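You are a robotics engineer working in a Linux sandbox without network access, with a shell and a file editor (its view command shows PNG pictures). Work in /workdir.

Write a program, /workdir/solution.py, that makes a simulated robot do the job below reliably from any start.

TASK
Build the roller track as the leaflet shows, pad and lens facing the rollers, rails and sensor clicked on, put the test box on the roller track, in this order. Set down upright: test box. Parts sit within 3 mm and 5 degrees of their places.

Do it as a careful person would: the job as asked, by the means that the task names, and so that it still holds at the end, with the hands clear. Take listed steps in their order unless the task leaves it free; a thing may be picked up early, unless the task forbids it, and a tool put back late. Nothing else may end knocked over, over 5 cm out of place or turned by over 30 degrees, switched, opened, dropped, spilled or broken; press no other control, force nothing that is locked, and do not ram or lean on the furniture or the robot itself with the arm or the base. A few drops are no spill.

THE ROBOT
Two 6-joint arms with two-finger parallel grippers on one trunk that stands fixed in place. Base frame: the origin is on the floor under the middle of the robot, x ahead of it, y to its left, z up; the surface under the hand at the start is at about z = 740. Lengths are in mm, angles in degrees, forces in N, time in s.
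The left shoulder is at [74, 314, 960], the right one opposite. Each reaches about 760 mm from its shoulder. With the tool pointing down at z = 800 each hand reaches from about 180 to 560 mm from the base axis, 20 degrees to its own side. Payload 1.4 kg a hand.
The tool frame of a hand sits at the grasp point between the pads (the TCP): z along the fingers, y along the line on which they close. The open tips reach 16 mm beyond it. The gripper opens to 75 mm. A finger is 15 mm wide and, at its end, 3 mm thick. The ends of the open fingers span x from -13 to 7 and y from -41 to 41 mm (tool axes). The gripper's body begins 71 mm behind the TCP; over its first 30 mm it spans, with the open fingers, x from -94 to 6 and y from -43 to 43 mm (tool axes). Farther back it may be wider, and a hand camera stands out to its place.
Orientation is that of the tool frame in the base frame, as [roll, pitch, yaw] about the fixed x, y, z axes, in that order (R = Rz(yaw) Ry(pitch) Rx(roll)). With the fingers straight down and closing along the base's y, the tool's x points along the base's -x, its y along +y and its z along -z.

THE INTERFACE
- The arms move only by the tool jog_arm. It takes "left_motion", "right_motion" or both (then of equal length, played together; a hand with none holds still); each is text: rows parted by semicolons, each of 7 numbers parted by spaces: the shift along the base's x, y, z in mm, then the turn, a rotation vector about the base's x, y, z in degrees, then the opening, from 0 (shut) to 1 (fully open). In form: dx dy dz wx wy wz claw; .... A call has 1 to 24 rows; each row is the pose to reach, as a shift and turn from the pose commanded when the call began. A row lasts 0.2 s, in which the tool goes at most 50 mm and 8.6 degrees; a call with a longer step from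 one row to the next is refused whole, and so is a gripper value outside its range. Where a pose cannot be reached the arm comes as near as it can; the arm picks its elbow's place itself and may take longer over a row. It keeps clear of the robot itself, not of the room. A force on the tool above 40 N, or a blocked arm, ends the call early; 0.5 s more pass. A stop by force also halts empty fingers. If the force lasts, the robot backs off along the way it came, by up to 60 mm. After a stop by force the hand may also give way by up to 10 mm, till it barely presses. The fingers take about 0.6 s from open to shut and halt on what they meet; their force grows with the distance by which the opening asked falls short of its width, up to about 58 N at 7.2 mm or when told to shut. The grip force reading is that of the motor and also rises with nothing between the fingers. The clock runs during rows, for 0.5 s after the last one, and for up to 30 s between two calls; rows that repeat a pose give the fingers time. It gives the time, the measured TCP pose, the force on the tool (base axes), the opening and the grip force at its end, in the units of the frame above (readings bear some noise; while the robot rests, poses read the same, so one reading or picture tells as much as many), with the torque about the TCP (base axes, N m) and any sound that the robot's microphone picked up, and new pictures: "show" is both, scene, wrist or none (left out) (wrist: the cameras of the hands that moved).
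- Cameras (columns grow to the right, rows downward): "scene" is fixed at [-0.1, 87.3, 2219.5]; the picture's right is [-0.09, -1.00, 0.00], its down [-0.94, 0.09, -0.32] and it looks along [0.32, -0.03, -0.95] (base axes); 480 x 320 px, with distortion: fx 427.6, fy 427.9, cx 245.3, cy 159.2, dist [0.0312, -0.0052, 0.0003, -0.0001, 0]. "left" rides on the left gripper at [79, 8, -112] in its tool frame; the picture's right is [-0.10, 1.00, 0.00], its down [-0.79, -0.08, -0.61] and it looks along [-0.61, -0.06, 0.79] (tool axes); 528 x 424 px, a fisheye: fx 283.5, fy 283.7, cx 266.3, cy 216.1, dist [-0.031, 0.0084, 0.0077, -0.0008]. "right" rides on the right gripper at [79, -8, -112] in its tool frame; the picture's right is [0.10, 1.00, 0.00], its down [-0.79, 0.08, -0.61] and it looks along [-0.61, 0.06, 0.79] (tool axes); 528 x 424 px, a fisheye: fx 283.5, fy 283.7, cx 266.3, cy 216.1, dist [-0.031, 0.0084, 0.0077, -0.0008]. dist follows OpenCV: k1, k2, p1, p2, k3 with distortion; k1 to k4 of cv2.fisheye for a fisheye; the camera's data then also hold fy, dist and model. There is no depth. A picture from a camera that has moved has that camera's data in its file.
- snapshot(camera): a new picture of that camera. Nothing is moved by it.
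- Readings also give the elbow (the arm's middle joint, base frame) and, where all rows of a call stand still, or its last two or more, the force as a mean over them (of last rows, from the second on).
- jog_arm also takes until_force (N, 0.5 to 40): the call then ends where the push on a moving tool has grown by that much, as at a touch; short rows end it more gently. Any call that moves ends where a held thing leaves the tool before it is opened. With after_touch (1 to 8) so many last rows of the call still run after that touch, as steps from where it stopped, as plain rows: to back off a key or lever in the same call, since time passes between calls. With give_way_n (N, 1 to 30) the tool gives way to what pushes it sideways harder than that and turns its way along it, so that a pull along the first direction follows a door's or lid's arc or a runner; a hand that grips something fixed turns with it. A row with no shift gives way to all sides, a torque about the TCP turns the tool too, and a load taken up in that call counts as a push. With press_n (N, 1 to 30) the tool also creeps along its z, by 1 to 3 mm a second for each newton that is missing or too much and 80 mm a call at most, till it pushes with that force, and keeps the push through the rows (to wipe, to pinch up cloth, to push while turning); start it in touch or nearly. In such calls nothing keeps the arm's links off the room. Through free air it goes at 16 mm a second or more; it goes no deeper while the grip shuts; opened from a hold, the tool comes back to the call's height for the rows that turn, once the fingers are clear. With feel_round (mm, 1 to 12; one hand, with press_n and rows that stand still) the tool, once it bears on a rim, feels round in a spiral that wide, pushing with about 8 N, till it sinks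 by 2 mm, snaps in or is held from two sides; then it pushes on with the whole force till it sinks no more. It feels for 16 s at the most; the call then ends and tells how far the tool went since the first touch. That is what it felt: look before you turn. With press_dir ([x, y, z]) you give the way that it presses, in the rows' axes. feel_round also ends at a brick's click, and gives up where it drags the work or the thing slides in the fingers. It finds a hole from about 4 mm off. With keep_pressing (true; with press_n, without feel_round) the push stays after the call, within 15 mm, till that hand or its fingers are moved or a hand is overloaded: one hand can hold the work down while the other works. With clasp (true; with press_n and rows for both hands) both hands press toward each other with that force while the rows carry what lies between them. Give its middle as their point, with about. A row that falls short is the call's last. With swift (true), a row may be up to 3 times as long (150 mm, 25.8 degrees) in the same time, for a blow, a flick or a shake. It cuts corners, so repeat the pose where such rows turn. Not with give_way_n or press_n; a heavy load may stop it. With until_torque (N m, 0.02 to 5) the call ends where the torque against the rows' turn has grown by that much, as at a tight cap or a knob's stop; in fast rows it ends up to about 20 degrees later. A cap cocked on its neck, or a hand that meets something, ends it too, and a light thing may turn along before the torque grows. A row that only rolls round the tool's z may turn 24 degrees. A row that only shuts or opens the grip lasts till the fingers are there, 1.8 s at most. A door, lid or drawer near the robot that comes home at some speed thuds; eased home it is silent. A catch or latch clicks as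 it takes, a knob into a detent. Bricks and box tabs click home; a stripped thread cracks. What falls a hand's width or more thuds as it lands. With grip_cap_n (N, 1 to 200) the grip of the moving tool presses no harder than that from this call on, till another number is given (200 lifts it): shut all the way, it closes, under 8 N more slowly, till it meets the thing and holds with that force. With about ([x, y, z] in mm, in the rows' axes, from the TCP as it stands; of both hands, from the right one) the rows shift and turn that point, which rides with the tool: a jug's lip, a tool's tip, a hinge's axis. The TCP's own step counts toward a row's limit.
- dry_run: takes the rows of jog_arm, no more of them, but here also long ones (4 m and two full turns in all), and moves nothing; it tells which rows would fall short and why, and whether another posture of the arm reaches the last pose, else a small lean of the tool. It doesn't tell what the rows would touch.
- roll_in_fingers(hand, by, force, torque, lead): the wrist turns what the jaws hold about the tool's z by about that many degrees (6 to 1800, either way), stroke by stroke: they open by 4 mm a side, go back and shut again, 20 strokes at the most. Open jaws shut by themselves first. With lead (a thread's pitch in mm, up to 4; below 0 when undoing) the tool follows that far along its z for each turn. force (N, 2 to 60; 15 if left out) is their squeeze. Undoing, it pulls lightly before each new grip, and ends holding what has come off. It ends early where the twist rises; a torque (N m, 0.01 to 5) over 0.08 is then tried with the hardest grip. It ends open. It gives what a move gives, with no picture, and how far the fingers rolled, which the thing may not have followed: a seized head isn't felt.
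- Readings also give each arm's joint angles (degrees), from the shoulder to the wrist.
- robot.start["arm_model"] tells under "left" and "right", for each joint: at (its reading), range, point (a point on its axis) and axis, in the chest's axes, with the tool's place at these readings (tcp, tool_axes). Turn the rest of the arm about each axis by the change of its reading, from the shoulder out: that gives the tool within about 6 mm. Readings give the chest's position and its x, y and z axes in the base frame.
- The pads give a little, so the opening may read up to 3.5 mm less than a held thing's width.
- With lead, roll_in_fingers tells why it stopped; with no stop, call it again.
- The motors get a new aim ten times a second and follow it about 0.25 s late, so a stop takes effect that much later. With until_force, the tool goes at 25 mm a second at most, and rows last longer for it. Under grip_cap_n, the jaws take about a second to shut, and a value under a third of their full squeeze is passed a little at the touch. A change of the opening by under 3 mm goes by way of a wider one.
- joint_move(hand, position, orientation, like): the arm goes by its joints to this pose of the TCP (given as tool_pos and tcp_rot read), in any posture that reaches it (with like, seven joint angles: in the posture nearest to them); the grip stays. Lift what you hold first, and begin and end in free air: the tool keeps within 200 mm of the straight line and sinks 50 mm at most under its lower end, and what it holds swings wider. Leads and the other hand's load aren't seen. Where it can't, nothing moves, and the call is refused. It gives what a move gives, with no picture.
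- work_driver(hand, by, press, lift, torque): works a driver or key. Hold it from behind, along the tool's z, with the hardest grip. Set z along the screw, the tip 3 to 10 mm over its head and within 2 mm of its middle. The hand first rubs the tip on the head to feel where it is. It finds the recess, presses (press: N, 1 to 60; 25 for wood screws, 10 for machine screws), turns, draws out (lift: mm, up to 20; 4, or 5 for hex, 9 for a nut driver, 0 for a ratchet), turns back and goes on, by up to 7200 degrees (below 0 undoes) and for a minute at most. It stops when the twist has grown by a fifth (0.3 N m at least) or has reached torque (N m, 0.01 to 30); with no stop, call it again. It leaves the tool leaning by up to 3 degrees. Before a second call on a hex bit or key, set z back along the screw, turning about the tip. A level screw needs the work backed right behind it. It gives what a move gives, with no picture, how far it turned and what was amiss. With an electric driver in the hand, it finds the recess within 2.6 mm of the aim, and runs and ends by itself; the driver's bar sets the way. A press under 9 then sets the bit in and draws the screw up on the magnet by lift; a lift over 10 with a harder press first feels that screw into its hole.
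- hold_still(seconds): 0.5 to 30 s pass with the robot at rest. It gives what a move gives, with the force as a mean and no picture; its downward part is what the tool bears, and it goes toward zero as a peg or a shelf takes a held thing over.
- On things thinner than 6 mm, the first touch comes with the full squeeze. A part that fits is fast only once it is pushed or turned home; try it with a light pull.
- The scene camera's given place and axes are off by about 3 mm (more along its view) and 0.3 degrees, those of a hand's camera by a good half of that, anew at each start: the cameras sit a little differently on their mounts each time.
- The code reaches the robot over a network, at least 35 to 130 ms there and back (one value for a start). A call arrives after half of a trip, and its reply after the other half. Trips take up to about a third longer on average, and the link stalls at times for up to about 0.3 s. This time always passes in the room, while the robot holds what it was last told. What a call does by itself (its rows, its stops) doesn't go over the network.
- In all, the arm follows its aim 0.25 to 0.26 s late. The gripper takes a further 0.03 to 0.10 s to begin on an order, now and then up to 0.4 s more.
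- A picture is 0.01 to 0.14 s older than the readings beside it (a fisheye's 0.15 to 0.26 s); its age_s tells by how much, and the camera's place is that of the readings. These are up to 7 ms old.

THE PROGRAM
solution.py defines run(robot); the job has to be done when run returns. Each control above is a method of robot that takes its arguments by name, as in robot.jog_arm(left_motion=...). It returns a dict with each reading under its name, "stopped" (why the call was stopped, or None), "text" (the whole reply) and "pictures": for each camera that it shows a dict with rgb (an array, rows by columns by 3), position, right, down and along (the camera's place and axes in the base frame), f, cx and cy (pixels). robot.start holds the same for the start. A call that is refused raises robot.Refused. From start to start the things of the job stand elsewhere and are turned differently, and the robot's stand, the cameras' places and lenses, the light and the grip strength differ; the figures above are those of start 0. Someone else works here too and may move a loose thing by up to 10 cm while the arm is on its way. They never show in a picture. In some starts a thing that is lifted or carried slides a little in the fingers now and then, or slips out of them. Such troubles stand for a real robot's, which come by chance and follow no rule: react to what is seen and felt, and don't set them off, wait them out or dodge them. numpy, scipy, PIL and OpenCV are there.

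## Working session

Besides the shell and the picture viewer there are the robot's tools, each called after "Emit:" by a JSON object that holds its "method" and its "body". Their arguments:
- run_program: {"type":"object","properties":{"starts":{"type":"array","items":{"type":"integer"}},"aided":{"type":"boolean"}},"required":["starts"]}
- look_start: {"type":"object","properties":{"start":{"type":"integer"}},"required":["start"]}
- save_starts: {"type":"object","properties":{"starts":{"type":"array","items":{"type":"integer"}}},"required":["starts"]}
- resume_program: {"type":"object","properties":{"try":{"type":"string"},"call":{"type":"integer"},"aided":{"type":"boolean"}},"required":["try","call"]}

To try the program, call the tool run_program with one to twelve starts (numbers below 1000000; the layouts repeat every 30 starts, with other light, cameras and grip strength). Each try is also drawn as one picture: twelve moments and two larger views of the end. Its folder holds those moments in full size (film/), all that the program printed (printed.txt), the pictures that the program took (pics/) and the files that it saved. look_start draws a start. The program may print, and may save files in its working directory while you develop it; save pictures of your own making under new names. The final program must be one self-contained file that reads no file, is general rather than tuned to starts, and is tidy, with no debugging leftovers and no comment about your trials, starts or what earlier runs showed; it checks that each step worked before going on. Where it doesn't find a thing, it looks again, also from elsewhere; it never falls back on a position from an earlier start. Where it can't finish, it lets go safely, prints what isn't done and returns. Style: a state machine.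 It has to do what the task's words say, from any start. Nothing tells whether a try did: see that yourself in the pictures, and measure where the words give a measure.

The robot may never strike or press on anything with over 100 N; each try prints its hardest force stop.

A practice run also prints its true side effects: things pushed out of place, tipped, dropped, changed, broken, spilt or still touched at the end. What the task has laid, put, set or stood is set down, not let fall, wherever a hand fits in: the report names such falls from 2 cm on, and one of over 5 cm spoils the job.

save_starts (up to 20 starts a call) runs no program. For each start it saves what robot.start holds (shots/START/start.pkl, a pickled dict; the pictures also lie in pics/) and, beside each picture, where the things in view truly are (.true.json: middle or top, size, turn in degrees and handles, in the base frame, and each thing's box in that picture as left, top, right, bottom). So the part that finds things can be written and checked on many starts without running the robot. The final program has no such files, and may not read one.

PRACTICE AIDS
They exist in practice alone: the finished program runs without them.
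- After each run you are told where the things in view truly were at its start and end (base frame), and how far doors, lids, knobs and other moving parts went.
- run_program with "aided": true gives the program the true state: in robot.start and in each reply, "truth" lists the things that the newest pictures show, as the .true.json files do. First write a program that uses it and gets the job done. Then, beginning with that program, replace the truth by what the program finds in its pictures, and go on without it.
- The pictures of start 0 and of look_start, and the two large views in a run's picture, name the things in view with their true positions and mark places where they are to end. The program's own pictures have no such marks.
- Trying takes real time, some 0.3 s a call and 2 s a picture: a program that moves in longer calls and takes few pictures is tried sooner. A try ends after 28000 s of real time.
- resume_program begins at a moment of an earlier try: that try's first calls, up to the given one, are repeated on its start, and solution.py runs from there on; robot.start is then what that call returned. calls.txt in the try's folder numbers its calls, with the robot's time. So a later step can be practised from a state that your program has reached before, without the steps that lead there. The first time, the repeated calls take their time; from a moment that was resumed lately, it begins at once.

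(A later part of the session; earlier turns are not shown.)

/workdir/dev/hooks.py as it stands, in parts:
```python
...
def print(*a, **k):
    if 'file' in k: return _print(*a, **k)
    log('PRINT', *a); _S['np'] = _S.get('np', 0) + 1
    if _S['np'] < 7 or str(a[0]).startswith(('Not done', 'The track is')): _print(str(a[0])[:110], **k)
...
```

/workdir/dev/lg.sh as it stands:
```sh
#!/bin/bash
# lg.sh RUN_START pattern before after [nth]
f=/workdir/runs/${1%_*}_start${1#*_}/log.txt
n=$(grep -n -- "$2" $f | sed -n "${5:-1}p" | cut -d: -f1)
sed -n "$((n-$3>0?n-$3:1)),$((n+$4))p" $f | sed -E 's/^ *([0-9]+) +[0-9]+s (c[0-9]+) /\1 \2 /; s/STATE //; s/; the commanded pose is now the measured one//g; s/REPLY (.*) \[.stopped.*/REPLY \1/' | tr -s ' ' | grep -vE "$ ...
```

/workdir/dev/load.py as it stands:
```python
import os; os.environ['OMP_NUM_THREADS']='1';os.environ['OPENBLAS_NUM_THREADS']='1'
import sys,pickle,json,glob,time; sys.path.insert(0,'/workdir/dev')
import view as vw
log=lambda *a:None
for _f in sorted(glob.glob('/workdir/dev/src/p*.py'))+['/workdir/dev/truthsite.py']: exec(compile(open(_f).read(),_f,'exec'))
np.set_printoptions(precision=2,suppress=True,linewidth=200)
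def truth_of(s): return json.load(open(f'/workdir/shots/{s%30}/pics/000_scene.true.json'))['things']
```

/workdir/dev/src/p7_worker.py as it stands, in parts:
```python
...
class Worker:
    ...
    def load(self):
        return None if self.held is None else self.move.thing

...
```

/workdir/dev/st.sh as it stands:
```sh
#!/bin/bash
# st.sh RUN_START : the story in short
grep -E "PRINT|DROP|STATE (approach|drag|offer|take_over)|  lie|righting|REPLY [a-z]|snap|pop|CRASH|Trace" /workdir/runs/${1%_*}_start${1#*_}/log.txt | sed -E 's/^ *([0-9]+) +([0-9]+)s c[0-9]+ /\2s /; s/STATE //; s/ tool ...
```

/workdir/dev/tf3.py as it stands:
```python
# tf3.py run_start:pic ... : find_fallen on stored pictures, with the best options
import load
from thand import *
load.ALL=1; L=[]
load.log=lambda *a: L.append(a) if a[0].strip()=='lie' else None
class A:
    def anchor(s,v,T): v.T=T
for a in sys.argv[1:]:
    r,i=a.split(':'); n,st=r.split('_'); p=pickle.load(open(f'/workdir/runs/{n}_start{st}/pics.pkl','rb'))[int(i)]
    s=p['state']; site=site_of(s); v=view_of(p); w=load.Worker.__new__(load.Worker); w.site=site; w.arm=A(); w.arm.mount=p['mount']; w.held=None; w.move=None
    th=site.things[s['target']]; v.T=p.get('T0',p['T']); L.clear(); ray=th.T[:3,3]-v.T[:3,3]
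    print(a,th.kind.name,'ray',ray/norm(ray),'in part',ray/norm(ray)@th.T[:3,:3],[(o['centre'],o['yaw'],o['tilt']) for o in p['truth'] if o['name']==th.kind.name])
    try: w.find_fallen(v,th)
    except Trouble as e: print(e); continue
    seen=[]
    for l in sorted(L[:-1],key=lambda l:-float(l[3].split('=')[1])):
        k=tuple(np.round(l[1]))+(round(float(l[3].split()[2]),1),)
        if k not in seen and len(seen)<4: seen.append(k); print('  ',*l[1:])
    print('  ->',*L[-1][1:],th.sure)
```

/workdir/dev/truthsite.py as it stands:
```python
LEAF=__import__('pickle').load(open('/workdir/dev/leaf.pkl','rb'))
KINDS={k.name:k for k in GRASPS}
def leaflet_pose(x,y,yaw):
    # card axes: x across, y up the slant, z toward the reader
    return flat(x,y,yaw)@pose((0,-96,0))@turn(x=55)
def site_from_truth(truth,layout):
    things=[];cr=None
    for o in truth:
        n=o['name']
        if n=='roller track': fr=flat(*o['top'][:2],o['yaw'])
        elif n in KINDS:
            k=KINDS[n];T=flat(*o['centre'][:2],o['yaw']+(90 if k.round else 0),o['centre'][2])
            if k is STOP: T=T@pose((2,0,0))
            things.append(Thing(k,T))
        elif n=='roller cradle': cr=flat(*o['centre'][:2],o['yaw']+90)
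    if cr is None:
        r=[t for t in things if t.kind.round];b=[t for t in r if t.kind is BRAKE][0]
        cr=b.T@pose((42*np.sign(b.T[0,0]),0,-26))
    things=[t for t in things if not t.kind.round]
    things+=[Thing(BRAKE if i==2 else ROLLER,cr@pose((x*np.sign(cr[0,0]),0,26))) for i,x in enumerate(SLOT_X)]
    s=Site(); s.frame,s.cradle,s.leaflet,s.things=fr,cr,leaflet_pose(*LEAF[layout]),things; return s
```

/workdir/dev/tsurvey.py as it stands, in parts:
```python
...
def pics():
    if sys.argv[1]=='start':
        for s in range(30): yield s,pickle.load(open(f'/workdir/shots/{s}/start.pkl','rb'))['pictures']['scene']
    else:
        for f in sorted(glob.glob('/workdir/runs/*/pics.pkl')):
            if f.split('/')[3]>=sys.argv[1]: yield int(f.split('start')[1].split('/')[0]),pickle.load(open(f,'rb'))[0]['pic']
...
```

Emit:
{"method": "run_program", "body": {"starts": [30033,30038,30044,30050,30055,30057], "aided": true}}

```text
start 30033: the program ran to its end; ended at 578 s after 221 calls; force stops 0; side effects: test box was let fall 4 cm into its place; picture: runs/030_start30033/film.png
truly, at the start (base frame, mm): track roller middle [276.0, 257.0, 766.0], turned -173.0 degrees; track roller middle [318.0, 261.0, 766.0], turned -173.0 degrees; track roller middle [401.0, 271.0, 766.0], turned -173.0 degrees; track roller middle [443.0, 276.0, 766.0], turned -173.0 degrees; track roller middle [484.0, 281.0, 766.0], turned -173.0 degrees; brake roller middle [359.0, 266.0, 766.0], turned -173.0 degrees; track roller middle [526.0, 285.0, 766.0], turned -173.0 degrees; end stop middle [559.0, -302.0, 771.0], turned -64.0 degrees; guide rail middle [248.0, -70.0, 753.0], turned 73.0 degrees; guide rail middle [316.0, 148.0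, 753.0], turned 178.0 degrees; photo sensor middle [278.0, -421.0, 765.0], turned 57.0 degrees; test box middle [265.0, -296.0, 775.0], turned 163.0 degrees; roller track top [405.0, -41.0, 796.0], turned -90.0 degrees; roller cradle middle [400.0, 271.0, 754.0], turned -83.0 degrees
truly, at the end (base frame, mm): track roller middle [276.0, 257.0, 766.0], turned -173.0 degrees; track roller middle [318.0, 261.0, 766.0], turned -173.0 degrees; track roller middle [401.0, 271.0, 766.0], turned -173.0 degrees; track roller middle [443.0, 276.0, 766.0], turned -173.0 degrees; track roller middle [484.0, 281.0, 766.0], turned -173.0 degrees; brake roller middle [359.0, 266.0, 766.0], turned -173.0 degrees; track roller middle [526.0, 285.0, 766.0], turned -173.0 degrees; end stop middle [556.0, -303.0, 771.0], turned -63.0 degrees; guide rail middle [401.0, 408.0, 753.0], turned -1.0 degrees; guide rail middle [313.0, 146.0, 753.0], turned 172.0 degrees; photo sensor middle [504.0, -431.0, 765.0], turned -149.0 degrees; test box middle [278.0, -304.0, 775.0], turned 163.0 degrees; roller track top [405.0, -41.0, 796.0], turned -90.0 degrees
bring: dropped guide rail
bring: dropped guide rail
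bring: dropped end stop
bring: dropped photo sensor
bring: dropped test box
SCENARIO OVER
There is no way to place the track roller.
Not done: track roller, track roller, track roller, track roller, track roller, track roller, brake roller, gu

start 30038: the program ran to its end; ended at 1194 s after 399 calls; force stops 1, the hardest at 46 N; side effects: test box was let fall 4 cm into its place; picture: runs/030_start30038/film.png
truly, at the start (base frame, mm): track roller middle [293.0, 257.0, 766.0], turned 172.0 degrees; track roller middle [334.0, 251.0, 766.0], turned 172.0 degrees; track roller middle [418.0, 240.0, 766.0], turned 172.0 degrees; track roller middle [459.0, 235.0, 766.0], turned 172.0 degrees; track roller middle [501.0, 229.0, 766.0], turned 172.0 degrees; brake roller middle [376.0, 246.0, 766.0], turned 172.0 degrees; track roller middle [543.0, 224.0, 766.0], turned 172.0 degrees; end stop middle [301.0, -364.0, 771.0], turned -12.0 degrees; guide rail middle [242.0, -46.0, 753.0], turned 87.0 degrees; guide rail middle [293.0, -18.0, 753.0], turned -87.0 degrees; photo sensor middle [565.0, -260.0, 765.0], turned -38.0 degrees; test box middle [413.0, -504.0, 775.0], turned -46.0 degrees; roller track top [455.0, -41.0, 796.0], turned -90.0 degrees; roller cradle middle [417.0, 241.0, 754.0], turned -98.0 degrees
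truly, at the end (base frame, mm): track roller middle [293.0, 257.0, 766.0], turned 172.0 degrees; track roller middle [334.0, 251.0, 766.0], turned 172.0 degrees; track roller middle [418.0, 240.0, 766.0], turned 172.0 degrees; track roller middle [459.0, 235.0, 766.0], turned 172.0 degrees; track roller middle [501.0, 229.0, 766.0], turned 172.0 degrees; brake roller middle [376.0, 246.0, 766.0], turned 172.0 degrees; track roller middle [543.0, 224.0, 766.0], turned 172.0 degrees; end stop middle [503.0, 360.0, 771.0], turned -90.0 degrees; guide rail middle [410.0, 405.0, 753.0], turned 180.0 degrees; guide rail middle [301.0, -10.0, 753.0], turned -85.0 degrees; photo sensor middle [561.0, -262.0, 765.0], turned -39.0 degrees; test box middle [448.0, -466.0, 775.0], turned -58.0 degrees; roller track top [455.0, -41.0, 796.0], turned -90.0 degrees
bring: dropped guide rail
bring: dropped guide rail
grasp: the right arm stopped: stopped in row 4 (right hand): the force on the tool passed its limit at 46 N (t
grasp: the fingers are held up above the part
grasp: the grip is 7.7 mm wide, not 18
inspect: the right arm stopped: out of reach
SCENARIO OVER
Not done: track roller, track roller, track roller, track roller, track roller, track roller, brake roller, gu

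start 30044: the program ran to its end; ended at 832 s after 300 calls; force stops 0; side effects: test box was let fall 4 cm into its place; picture: runs/030_start30044/film.png
truly, at the start (base frame, mm): track roller middle [414.0, 314.0, 766.0], turned -168.0 degrees; track roller middle [455.0, 323.0, 766.0], turned -168.0 degrees; track roller middle [537.0, 340.0, 766.0], turned -168.0 degrees; track roller middle [578.0, 349.0, 766.0], turned -168.0 degrees; track roller middle [619.0, 357.0, 766.0], turned -168.0 degrees; brake roller middle [496.0, 332.0, 766.0], turned -168.0 degrees; track roller middle [660.0, 366.0, 766.0], turned -168.0 degrees; end stop middle [569.0, -292.0, 771.0], turned -92.0 degrees; guide rail middle [248.0, 99.0, 753.0], turned -91.0 degrees; guide rail middle [326.0, 53.0, 753.0], turned -87.0 degrees; photo sensor middle [594.0, -196.0, 765.0], turned -171.0 degrees; test box middle [360.0, -306.0, 775.0], turned 69.0 degrees; roller track top [455.0, 9.0, 796.0], turned -90.0 degrees; roller cradle middle [536.0, 340.0, 754.0], turned -78.0 degrees
truly, at the end (base frame, mm): track roller middle [414.0, 314.0, 766.0], turned -168.0 degrees; track roller middle [455.0, 323.0, 766.0], turned -168.0 degrees; track roller middle [537.0, 340.0, 766.0], turned -168.0 degrees; track roller middle [578.0, 349.0, 766.0], turned -168.0 degrees; track roller middle [619.0, 357.0, 766.0], turned -168.0 degrees; brake roller middle [496.0, 332.0, 766.0], turned -168.0 degrees; track roller middle [660.0, 366.0, 766.0], turned -168.0 degrees; end stop middle [554.0, -257.0, 771.0], turned -97.0 degrees; guide rail middle [390.0, -430.0, 753.0], turned -150.0 degrees; guide rail middle [306.0, -89.0, 753.0], turned 90.0 degrees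; photo sensor middle [556.0, -438.0, 765.0], turned 60.0 degrees; test box middle [358.0, -326.0, 775.0], turned 70.0 degrees; roller track top [455.0, 9.0, 796.0], turned -90.0 degrees
bring: dropped guide rail
bring: dropped guide rail
approach: the guide rail is not where it should be
bring: dropped end stop
bring: dropped photo sensor
approach: the right arm stopped: out of reach
SCENARIO OVER
Not done: track roller, track roller, track roller, track roller, track roller, track roller, brake roller, gu

start 30050: the program ran to its end; ended at 792 s after 247 calls; force stops 0; side effects: test box was let fall 4 cm into its place; picture: runs/030_start30050/film.png
truly, at the start (base frame, mm): track roller middle [298.0, 452.0, 766.0], turned 155.0 degrees; track roller middle [336.0, 434.0, 766.0], turned 155.0 degrees; track roller middle [412.0, 398.0, 766.0], turned 155.0 degrees; track roller middle [450.0, 381.0, 766.0], turned 155.0 degrees; track roller middle [489.0, 363.0, 766.0], turned 155.0 degrees; brake roller middle [374.0, 416.0, 766.0], turned 155.0 degrees; track roller middle [527.0, 345.0, 766.0], turned 155.0 degrees; end stop middle [445.0, -366.0, 771.0], turned 127.0 degrees; guide rail middle [227.0, 69.0, 753.0], turned 92.0 degrees; guide rail middle [290.0, 92.0, 753.0], turned -100.0 degrees; photo sensor middle [262.0, -323.0, 765.0], turned 90.0 degrees; test box middle [433.0, -242.0, 775.0], turned 170.0 degrees; roller track top [455.0, 59.0, 796.0], turned -90.0 degrees; roller cradle middle [412.0, 399.0, 754.0], turned -115.0 degrees
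truly, at the end (base frame, mm): track roller middle [298.0, 452.0, 766.0], turned 155.0 degrees; track roller middle [336.0, 434.0, 766.0], turned 155.0 degrees; track roller middle [412.0, 398.0, 766.0], turned 155.0 degrees; track roller middle [450.0, 381.0, 766.0], turned 155.0 degrees; track roller middle [489.0, 363.0, 766.0], turned 155.0 degrees; brake roller middle [374.0, 416.0, 766.0], turned 155.0 degrees; track roller middle [527.0, 345.0, 766.0], turned 155.0 degrees; end stop middle [301.0, -140.0, 748.0], turned 165.0 degrees; guide rail middle [547.0, -385.0, 753.0], turned 60.0 degrees; guide rail middle [295.0, 157.0, 753.0], turned -95.0 degrees; photo sensor middle [363.0, -392.0, 765.0], turned -31.0 degrees; test box middle [382.0, -242.0, 775.0], turned 165.0 degrees; roller track top [455.0, 59.0, 796.0], turned -90.0 degrees; roller cradle middle [412.0, 399.0, 754.0], turned -115.0 degrees
bring: dropped guide rail
bring: dropped guide rail
bring: dropped end stop
bring: dropped photo sensor
bring: dropped test box
SCENARIO OVER
There is no way to place the track roller.
Not done: track roller, track roller, track roller, track roller, track roller, track roller, brake roller, gu

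start 30055: the program ran to its end; ended at 840 s after 295 calls; force stops 0; side effects: test box was let fall 4 cm into its place; picture: runs/030_start30055/film.png
truly, at the start (base frame, mm): track roller middle [422.0, 359.0, 766.0], turned -158.0 degrees; track roller middle [461.0, 375.0, 766.0], turned -158.0 degrees; track roller middle [539.0, 406.0, 766.0], turned -158.0 degrees; track roller middle [578.0, 421.0, 766.0], turned -158.0 degrees; track roller middle [617.0, 437.0, 766.0], turned -158.0 degrees; brake roller middle [500.0, 390.0, 766.0], turned -158.0 degrees; track roller middle [656.0, 452.0, 766.0], turned -158.0 degrees; end stop middle [530.0, -223.0, 771.0], turned -98.0 degrees; guide rail middle [284.0, 45.0, 753.0], turned -89.0 degrees; guide rail middle [347.0, 103.0, 753.0], turned -101.0 degrees; photo sensor middle [531.0, -8.0, 765.0], turned -152.0 degrees; test box middle [418.0, -356.0, 775.0], turned -26.0 degrees; roller track top [505.0, 59.0, 796.0], turned -90.0 degrees; roller cradle middle [538.0, 405.0, 754.0], turned -68.0 degrees
truly, at the end (base frame, mm): track roller middle [422.0, 359.0, 766.0], turned -158.0 degrees; track roller middle [461.0, 375.0, 766.0], turned -158.0 degrees; track roller middle [539.0, 406.0, 766.0], turned -158.0 degrees; track roller middle [578.0, 421.0, 766.0], turned -158.0 degrees; track roller middle [617.0, 437.0, 766.0], turned -158.0 degrees; brake roller middle [500.0, 390.0, 766.0], turned -158.0 degrees; track roller middle [656.0, 452.0, 766.0], turned -158.0 degrees; end stop middle [306.0, 360.0, 771.0], turned 180.0 degrees; guide rail middle [394.0, -190.0, 753.0], turned -149.0 degrees; guide rail middle [354.0, 9.0, 753.0], turned -90.0 degrees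; photo sensor middle [551.0, -392.0, 765.0], turned 60.0 degrees; test box middle [409.0, -379.0, 775.0], turned -30.0 degrees; roller track top [505.0, 59.0, 796.0], turned -90.0 degrees
bring: dropped guide rail
bring: dropped guide rail
bring: dropped end stop
bring: dropped photo sensor
bring: dropped test box
SCENARIO OVER
There is no way to place the track roller.
Not done: track roller, track roller, track roller, track roller, track roller, track roller, brake roller, gu

start 30057: the program ran to its end; ended at 1085 s after 393 calls; force stops 0; side effects: test box was let fall 3 cm into its place; picture: runs/030_start30057/film.png
truly, at the start (base frame, mm): track roller middle [349.0, 332.0, 766.0], turned 152.0 degrees; track roller middle [387.0, 313.0, 766.0], turned 152.0 degrees; track roller middle [461.0, 274.0, 766.0], turned 152.0 degrees; track roller middle [498.0, 254.0, 766.0], turned 152.0 degrees; track roller middle [536.0, 235.0, 766.0], turned 152.0 degrees; brake roller middle [424.0, 293.0, 766.0], turned 152.0 degrees; track roller middle [573.0, 216.0, 766.0], turned 152.0 degrees; end stop middle [360.0, -401.0, 771.0], turned 159.0 degrees; guide rail middle [268.0, -74.0, 753.0], turned -94.0 degrees; guide rail middle [318.0, -68.0, 753.0], turned -93.0 degrees; photo sensor middle [367.0, -265.0, 765.0], turned 108.0 degrees; test box middle [507.0, -331.0, 775.0], turned 150.0 degrees; roller track top [455.0, -41.0, 796.0], turned -90.0 degrees; roller cradle middle [460.0, 274.0, 754.0], turned -118.0 degrees
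truly, at the end (base frame, mm): 
survey: the frame is not seen
bring: dropped guide rail
grasp: the fingers are held up above the part
grasp: the fingers are held up above the part
grasp: the fingers are held up above the part
bring: dropped guide rail
SCENARIO OVER
Not done: track roller, track roller, track roller, track roller, track roller, track roller, brake roller, gu
```

```bash
cd /workdir/dev; cat > tlast.py <<'EOF'
# tlast.py RUN : last seen tilt of each loose sort of part
from load import *
for d in sorted(sum((glob.glob(f'/workdir/runs/{n}_start*') for n in sys.argv[1:]),[])):
    P=pickle.load(open(d+'/pics.pkl','rb')); out=[]
    for name in ('guide rail','end stop','photo sensor','test box'):
        o=[[o for o in p['truth'] if o['name']==name] for p in P if p.get('truth')]; n=max(map(len,o)); o=[x for x in o if len(x)==n][-1]
        out+=['%s %d'%(name[-4:],x['tilt']) for x in o]
    print(d[-10:],*out,sep=' | ')
EOF
python3 tlast.py 030; for s in 30038 30057; do echo == $s; X='righting|offer|take_over' ./st.sh 030_$s | head -75; done
```

```text
start30033 | rail 0 | rail 0 | stop 0 | nsor 0 |  box 0
start30038 | rail 0 | rail 0 | stop 0 | nsor 0 |  box 0
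start30044 | rail 180 | rail 0 | stop 0 | nsor 0 |  box 0
start30050 | rail 180 | rail 0 | stop 84 | nsor 0 |  box 0
start30055 | rail 180 | rail 0 | stop 0 | nsor 0 |  box 0
start30057 | rail 0 | rail 178 | stop 0 | nsor 0 |  box 0
== 30038
86s p4 approach guide rail right seat [294.4 -24.5 753.] [523.4 -50.1 811.]
118s p6 DROP guide rail 33.2113595138556
122s p6 PRINT bring: dropped guide rail
198s p7 lie [0. 0. 1.] [282.2 -34.4 753.] 1.46 1.36
202s p7 approach guide rail right seat [243.4 -52.5 753.] [523.4 -50.1 811.]
244s p9 DROP guide rail 38.055852550613764
248s p9 PRINT bring: dropped guide rail
295s p10 lie [1. -0. 0.] [262.2 -52.6 747.] 1.43 1.42
306s p10 approach guide rail left via [262.2 -52.6 747.] [247.2 -78.5 747.]
333s p11 drag
399s p14 lie [1. -0. 0.] [259.3 -63.9 747.] 1.46 1.42
407s p14 approach guide rail right via [259.3 -63.9 747.] [259.3 -93.9 747.]
432s p15 drag
509s p18 lie [1. -0. 0.1] [258. -84. 757.5] 1.40 1.36
512s p18 approach guide rail right via [258. -84. 757.5] [300. 0. 950.]
567s p23 REPLY stopped in row 4 (right hand): the force on the tool passed its limit at 46 N (the readings are from after the stop
567s p23 PRINT grasp: the right arm stopped: stopped in row 4 (right hand): the force on the tool passed its limit at 46 N (the re
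598s p24 approach guide rail right via [260.8 -78.3 757.5] [260.8 -108.3 757.5]
612s p25 drag
694s p28 lie [1. -0. 0.1] [258.1 -85.8 758.2] 1.44 1.40
695s p28 approach guide rail right via [258.1 -85.8 758.2] [300. 0. 950.]
726s p30 PRINT grasp: the fingers are held up above the part
745s p31 approach guide rail right via [256.9 -83.8 758.2] [256.9 -113.8 758.2]
759s p32 drag
833s p35 lie [1. -0. 0.] [256.5 -98.7 747.] 1.45 1.42
835s p35 approach guide rail right via [256.5 -98.7 747.] [300. 0. 950.]
892s p39 approach guide rail left via [299.7 -2.8 942.1] [299.7 -2.8 942.1]
908s p40 approach guide rail left via [299.7 -2.8 942.1] [299.7 -2.8 942.1]
1001s p44 lie [0. 0. 1.] [421.9 398.1 753.] 1.43 1.33
1001s p44 approach end stop right seat [303.1 -377.1 771.] [455.1 -210.5 799.]
1046s p47 PRINT grasp: the grip is 7.7 mm wide, not 18
1126s p48 lie [0. 0. 1.] [301. -370.1 771.] 1.49 1.48
1231s p49 lie [0. 0. 1.] [300.4 -370. 771.] 1.50 1.48
1299s p50 lie [0. 0. 1.] [301.9 -370.7 771.] 1.57 1.47
1320s p50 PRINT inspect: the right arm stopped: out of reach
1363s p51 lie [0. 0. 1.] [299.2 -370.7 771.] 1.64 1.59
1438s p52 lie [0. 0. 1.] [300.5 -370.2 771.] 1.49 1.48
1507s p53 lie [0. 0. 1.] [301.1 -371. 771.] 1.56 1.48
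1530s p53 Traceback (most recent call last):
1530s p53 PRINT inspect: it found no way there; nothing moved
1580s p54 lie [0. 0. 1.] [300.7 -370.2 771.] 1.58 1.36
1580s p54 approach end stop right seat [300.7 -370.2 771.] [455.1 -210.5 799.]
1623s p56 DROP end stop 48.29401436104979
1627s p56 PRINT bring: dropped end stop
1687s p57 lie [-1. 0.1 0.1] [287.3 -369.8 750.8] 1.42 1.39
1746s p58 lie [-1. 0.1 0.1] [286.1 -370.3 750.8] 1.47 1.43
1805s p59 lie [-1. 0.1 0.1] [286.9 -369.9 750.8] 1.36 1.24
1843s p60 lie [-1. 0.1 0.1] [287.3 -370.2 750.8] 1.42 1.25
1844s p60 approach end stop right via [287.3 -370.2 750.8] [300. 0. 950.]
1880s p64 approach end stop left via [302.7 -3. 948.7] [302.7 -3. 948.7]
1941s p68 lie [0. 0. 1.] [510.1 355.2 771.] 1.42 1.40
1970s p69 lie [0. 0. 1.] [504.9 356.5 771.] 1.49 1.36
1998s p70 lie [0. 0. 1.] [507.5 350.5 771.] 1.50 1.32
1998s p70 approach photo sensor right seat [564.5 -269.6 765.] [555.9 -113.3 823.]
2037s p72 DROP photo sensor 39.50919054508204
2040s p72 PRINT bring: dropped photo sensor
2062s p73 lie [-0. -0. -1.] [559.8 -270.5 766.] 1.38 1.36
2095s p74 lie [0. 0. 1.] [560.2 -270.4 765.] 1.51 1.47
2133s p75 lie [0. 0. 1.] [559.6 -271.9 765.] 1.54 1.38
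2133s p75 approach test box right seat [409.4 -514.5 775.] [456.4 -49.5 831.]
2162s p77 DROP test box 43.49484559249012
2167s p77 PRINT bring: dropped test box
2210s p78 lie [0. 0. 1.] [447.7 -475.2 775.] 1.45 1.35
2261s p79 lie [0. 0. 1.] [448.5 -469.7 775.] 1.58 1.11
2261s p79 PRINT There is no way to place the track roller.
2280s p79 PRINT Not done: track roller, track roller, track roller, track roller, track roller, track roller, brake roller, guide 
== 30057
32s p1 PRINT survey: the frame is not seen
107s p6 approach guide rail right seat [321.6 -61.7 753.] [525.6 -36.7 811.]
149s p8 DROP guide rail 55.21958887245293
154s p8 PRINT bring: dropped guide rail
189s p9 lie [0.9 -0.1 0.3] [285. -75.4 767.6] 1.14 1.14
191s p9 approach guide rail right via [285. -75.4 767.6] [300. 0. 950.]
235s p13 PRINT grasp: the fingers are held up above the part
255s p14 approach guide rail right via [288.1 -87.1 755.5] [300. 0. 950.]
279s p16 PRINT grasp: the fingers are held up above the part
300s p17 approach guide rail right via [288. -76.9 755.4] [300. 0. 950.]
328s p19 PRINT grasp: the fingers are held up above the part
350s p20 approach guide rail left via [292.9 -68.6 755.4] [322.9 -68.6 755.4]
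365s p21 drag
452s p24 lie [1. -0.2 0.] [305.5 -84.4 747.] 1.45 1.41
461s p24 approach guide rail left via [305.5 -84.4 747.] [300. 0. 950.]
513s p27 approach guide rail right via [298.7 1.6 945.9] [298.7 1.6 945.9]
638s p32 lie [0. 0. 1.] [554.1 -489.5 753.] 1.47 1.37
638s p32 approach guide rail right seat [270.6 -68.7 753.] [525.6 -36.7 811.]
670s p34 DROP guide rail 54.669455739924366
675s p34 PRINT bring: dropped guide rail
716s p35 lie [-1. 0.2 0.] [281.4 -76.5 747.] 1.46 1.44
759s p35 approach guide rail right via [281.4 -76.5 747.] [300. -0. 950.]
810s p38 approach guide rail left via [299.6 -1.2 946.2] [299.6 -1.2 946.2]
912s p42 lie [0. 0. 1.] [305. 72.9 753.] 1.42 1.32
912s p42 approach end stop right seat [358.3 -401.4 771.] [458.5 -197.7 799.]
952s p44 DROP end stop 38.260611364994624
956s p44 PRINT bring: dropped end stop
1017s p45 lie [0. -0. -1.] [357.1 -405.3 768.3] 1.44 1.31
1099s p46 lie [-0. 0. -1.] [354.6 -405.1 772.4] 1.66 1.64
1190s p47 lie [0. 0. -1.] [356.9 -405.7 770.6] 1.47 1.30
1193s p47 approach end stop right via [356.9 -405.7 770.6] [308.6 -386.7 773.7]
1311s p53 lie [0.5 0.9 0.] [329.1 -382.2 746.8] 1.44 1.35
1384s p54 lie [0.5 0.9 0.] [329.9 -381.2 746.8] 1.65 1.44
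1391s p54 approach end stop right via [329.9 -381.2 746.8] [300. 0. 950.]
1439s p57 approach end stop left via [295.8 -4.8 945.1] [295.8 -4.8 945.1]
1557s p61 lie [0. 0. 1.] [558.7 410. 771.] 1.45 1.36
1646s p62 lie [0. 0. 1.] [556.1 413.3 771.] 1.56 1.48
1708s p63 lie [0. 0. 1.] [553.8 413.8 771.] 1.51 1.45
1759s p64 lie [0. 0. 1.] [556.8 414. 771.] 1.57 1.48
1795s p65 lie [0. 0. 1.] [559.1 415.8 771.] 1.54 1.44
1795s p65 approach photo sensor right seat [370.5 -261. 765.] [558.6 -99.8 823.]
1823s p67 DROP photo sensor 32.73282058470568
1828s p67 PRINT bring: dropped photo sensor
1844s p68 lie [0.7 -0.7 0.] [381.9 -312. 750.6] 1.45 1.15
1846s p68 approach photo sensor right via [381.9 -312. 750.6] [608.6 -186.7 765.]
1896s p72 lie [0.3 -0.2 -0.9] [602.7 -177.2 765.9] 1.18 1.11
1918s p73 lie [0. 0. 1.] [602.9 -176.6 765.] 1.58 1.46
1942s p74 lie [0. 0. 1.] [602.6 -176.6 765.] 1.60 1.37
1942s p74 approach test box right seat [510.6 -328.7 775.] [458.6 -36.7 831.]
1964s p76 DROP test box 26.14502175729893
1969s p76 PRINT bring: dropped test box
2000s p77 lie [0. 0. 1.] [504.4 -295. 775.] 1.44 1.34
2053s p78 lie [0. 0. 1.] [506.5 -295.9 775.] 1.56 1.14
2053s p78 PRINT There is no way to place the track roller.
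2074s p78 PRINT Not done: track roller, track roller, track roller, track roller, track roller, track roller, brake roller, guide 
```

```bash
cd /workdir/dev; X='righting|offer|take_over' ./st.sh 030_30050 | grep -A14 'DROP end'; ./lg.sh 030_30057 'frame is not seen' 4 8; W=300 ./lg.sh 030_30038 'out of reach' 3 0 ;  grep -A12 Traceback /workdir/runs/030_start30038/log.txt | grep -v '^ *\^' | cut -c1-140 | head -14; python3 tf3.py 030_30038:49 030_30038:52 030_30057:64; python3 pp.py 030_30038:49:raw 030_30038:52:raw 030_30057:64:raw 030_30057:1 030_30057:2 030_30038:46:raw
```

```text
485s p20 DROP end stop 31.443696653721318
488s p20 PRINT bring: dropped end stop
535s p21 lie [0.7 -0.7 0.1] [462.1 -382.1 750.8] 1.47 1.41
595s p22 lie [0.7 -0.7 0.1] [460.7 -380. 750.8] 1.38 1.36
674s p23 lie [0.7 -0.7 0.1] [447.5 -382.9 741.9] 1.28 1.24
732s p24 lie [0.7 -0.7 0.1] [455.1 -387.6 750.8] 1.49 1.34
828s p25 lie [0.7 -0.7 0.1] [462.3 -378.1 750.8] 1.46 1.42
833s p25 approach end stop right via [462.3 -378.1 750.8] [300. 0. 950.]
880s p28 approach end stop left via [302.8 -0.4 950.4] [302.8 -0.4 950.4]
987s p32 lie [0. 0. 1.] [308.9 -133.1 771.] 1.63 1.55
1085s p33 lie [0. 0. 1.] [308.5 -134.6 771.] 1.57 1.49
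1167s p34 lie [0. 0. 1.] [309.2 -133.7 771.] 1.67 1.44
1179s p34 approach photo sensor right seat [263.6 -326.1 765.] [558.3 1.2 823.]
1240s p37 DROP photo sensor 51.00974285177494
1247s p37 PRINT bring: dropped photo sensor
7 c3 p0 found test box 0.6 [ 510.6 -328.7] 151
7 c3 p0 found photo sensor 0.59 [ 370.6 -263.7] 120
19 c7 p1 fit n178 0.81 of 178 [ 0.9 -1.8 1.1 0. 0. -0. ]
19 c7 p1 fit n2802 0.44 of 1476 [ 7.4 23.5 18. -3.9 -2.5 2.7]
19 c7 p1 PRINT survey: the frame is not seen
19 c7 p1 recover
19 c7 p1 survey
26 c9 p2 found guide rail 0.75 [321.6 -61.7] 87
26 c9 p2 found guide rail 0.76 [270.6 -68.7] 86
26 c9 p2 found end stop 0.54 [ 361.6 -398.7] 159
26 c9 p2 found test box 0.6 [ 510.6 -328.7] 151
26 c9 p2 found photo sensor 0.59 [ 370.6 -263.7] 120
33 c12 p3 fit n2802 0.68 of 1445 [-4.1 15.5 15.1 -6.1 0.2 4.6]
620 c250 p50 colour yellow 0.8 558
620 c250 p50 colour yellow 0.75 558
620 c250 p50 lie [0. 0. 1.] [ 301.9 -370.7 771. ] 1.57 1.47
647 c252 p50 PRINT inspect: the right arm stopped: out of reach
  743 1530s c265 p53 Traceback (most recent call last):
  File "solution.py", line 2019, in run
    state = state()
  File "solution.py", line 2532, in g
    return f(self)
  File "solution.py", line 2099, in inspect
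    self.find(self.look_over(thing, 190, rays, thing.kind.marked_faces), thing)
              ~~~~~~~~~~~~~~^^^^^^^^^^^^^^^^^^^^^^^^^^^^^^^^^^^^^^^^^^^
  File "solution.py", line 1790, in look_over
    view = self.look_at(middle, distance + kind.half.max(), unlike=rays, length=R @ (kind.length * kind.half),
                        faces=[R @ face for face in faces])
  File "solution.py", line 1781, in look_at
    self.travel(T)
030_30038:49 end stop ray [ 0.46 -0.14 -0.88] in part [ 0.48 -0.05 -0.88] [([299.0, -363.0, 771.0], -11.0, 0)]
   [-0.02  0.01  1.  ] [ 300.41 -369.98  768.46] 1.00 0.63 0.50 0.0 = 1.50
   [-0.02  0.01  1.  ] [ 300.55 -370.    767.95] 1.00 0.86 0.00 0.0 = 1.48
   [ 0.02 -0.01 -1.  ] [ 300.51 -370.    768.18] 1.00 0.86 0.00 0.4 = 1.38
   [ 0.49 -0.11 -0.86] [ 299.74 -370.62  773.97] 1.00 0.68 0.32 1.3 = 1.29
  -> [0. 0. 1.] [ 300.41 -369.98  771.  ] 1.50 1.48 False
030_30038:52 end stop ray [ 0.44 -0.14 -0.89] in part [ 0.46 -0.05 -0.89] [([299.0, -363.0, 771.0], -11.0, 0)]
   [-0.02  0.01  1.  ] [ 300.46 -370.15  768.44] 1.00 0.62 0.50 0.0 = 1.49
   [-0.02  0.01  1.  ] [ 300.59 -370.19  767.88] 1.00 0.86 0.00 0.0 = 1.48
   [ 0.02 -0.01 -1.  ] [ 300.55 -370.17  768.18] 1.00 0.86 0.00 0.4 = 1.38
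   [ 0.48 -0.11 -0.87] [ 299.96 -371.4   772.52] 1.00 0.69 0.34 0.0 = 1.34
  -> [0. 0. 1.] [ 300.46 -370.15  771.  ] 1.49 1.48 False
030_30057:64 end stop ray [ 0.29  0.82 -0.5 ] in part [ 0.85  0.16 -0.5 ] []
   [ 0.01 -0.02  1.  ] [556.81 414.   772.11] 1.00 0.70 0.50 0.0 = 1.57
   [ 0.01 -0.03  1.  ] [556.97 414.29 771.89] 1.00 0.86 0.00 0.0 = 1.48
   [-0.02  0.02 -1.  ] [557.06 414.46 771.75] 1.00 0.86 0.00 0.0 = 1.38
   [0.32 0.52 0.79] [562.68 423.02 766.84] 1.00 0.70 0.00 0.9 = 1.21
  -> [0. 0. 1.] [556.81 414.   771.  ] 1.57 1.48 False
```

View /tmp/a.png

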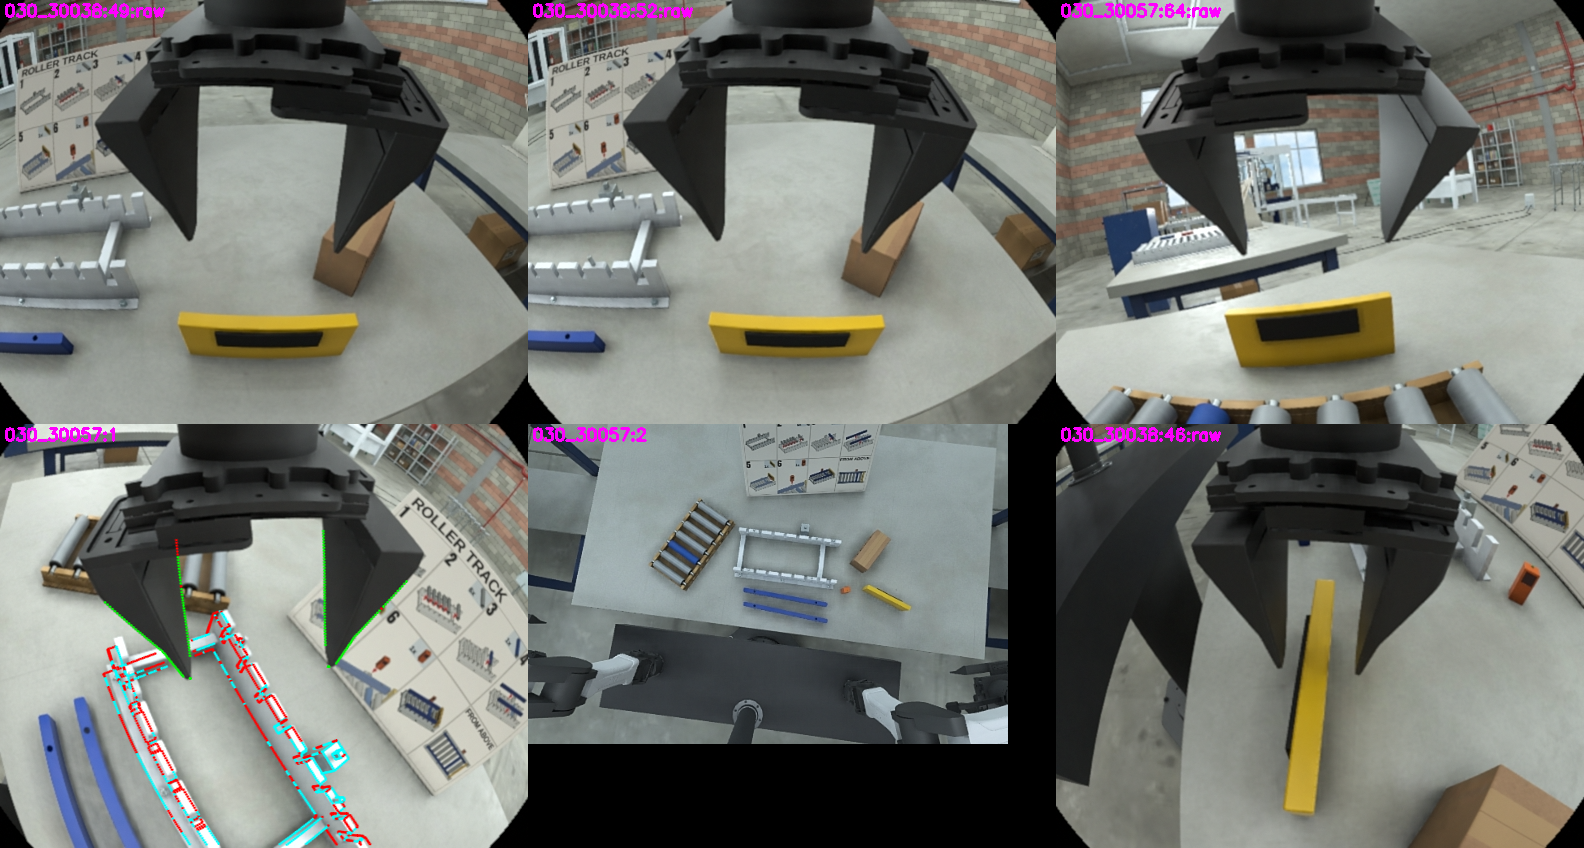

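```bash
cd /workdir/dev; grep -n 'REPLY' /workdir/runs/030_start30038/log.txt | grep -v 'force on' | cut -c1-420 | head -8; grep -A22 Traceback /workdir/runs/030_start30038/log.txt | grep -v '^ *[\^~]' | cut -c1-140 | tail -9; grep -h 'REPLY' /workdir/runs/030_start30044/log.txt | cut -c1-300 | head -3;  X='righting|offer|take_over' ./st.sh 030_30050 | grep -A14 'DROP photo'; python3 - <<'EOF'
import pickle
P=pickle.load(open('/workdir/runs/030_start30050/pics.pkl','rb'))
for i in range(31,44): print(i,P[i]['cam'],P[i]['step'],[(o['centre'],o['yaw'],o['tilt']) for o in P[i]['truth'] if o['name']=='end stop'])
EOF
```

```text
                        faces=[R @ face for face in faces])
  File "solution.py", line 1781, in look_at
    self.travel(T)
  File "solution.py", line 1765, in travel
    arm.follow(route(arm.hand, arm.aim, arm.aim_for(T), balls, self.site.obstacles(self.load())), pace)
  File "solution.py", line 839, in follow
    self.play(aims[1:])
  File "solution.py", line 807, in play
    self.aim_here(reply)
1240s p37 DROP photo sensor 51.00974285177494
1247s p37 PRINT bring: dropped photo sensor
1280s p38 lie [-0.7 -0.8 0.] [305.9 -373.5 749.5] 1.22 1.21
1322s p39 lie [-0.6 -0.8 0.] [305.3 -373.2 748.7] 1.70 1.42
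1330s p39 approach photo sensor right via [305.3 -373.2 748.7] [358.5 -385.5 765.]
1428s p43 lie [0. 0. 1.] [362.6 -383.6 765.] 1.53 1.35
1428s p43 approach test box right seat [433.5 -237.5 775.] [458.5 64.5 831.]
1459s p45 DROP test box 38.570226124906966
1465s p45 PRINT bring: dropped test box
1536s p46 lie [0. 0. 1.] [384.7 -237.1 775.] 1.73 1.69
1631s p47 lie [0. 0. 1.] [385. -236.4 775.] 1.56 1.15
1631s p47 PRINT There is no way to place the track roller.
1654s p47 PRINT Not done: track roller, track roller, track roller, track roller, track roller, track roller, brake roller, guide 
31 left bring [([309.0, -137.0, 831.0], 150.0, 1)]
32 left verify [([308.0, -141.0, 771.0], 150.0, 0)]
33 right inspect [([308.0, -141.0, 771.0], 150.0, 0)]
34 right inspect [([308.0, -141.0, 771.0], 150.0, 0)]
35 right approach [([308.0, -141.0, 771.0], 150.0, 0)]
36 right grasp [([308.0, -141.0, 771.0], 150.0, 0)]
37 right grasp [([308.0, -141.0, 771.0], 150.0, 0)]
38 right look_again [([301.0, -140.0, 748.0], 165.0, 84)]
39 right inspect [([301.0, -140.0, 748.0], 165.0, 84)]
40 right approach [([301.0, -140.0, 748.0], 165.0, 84)]
41 right grasp [([301.0, -140.0, 748.0], 165.0, 84)]
42 right bring [([301.0, -140.0, 748.0], 165.0, 84)]
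43 right verify [([301.0, -140.0, 748.0], 165.0, 84)]
```

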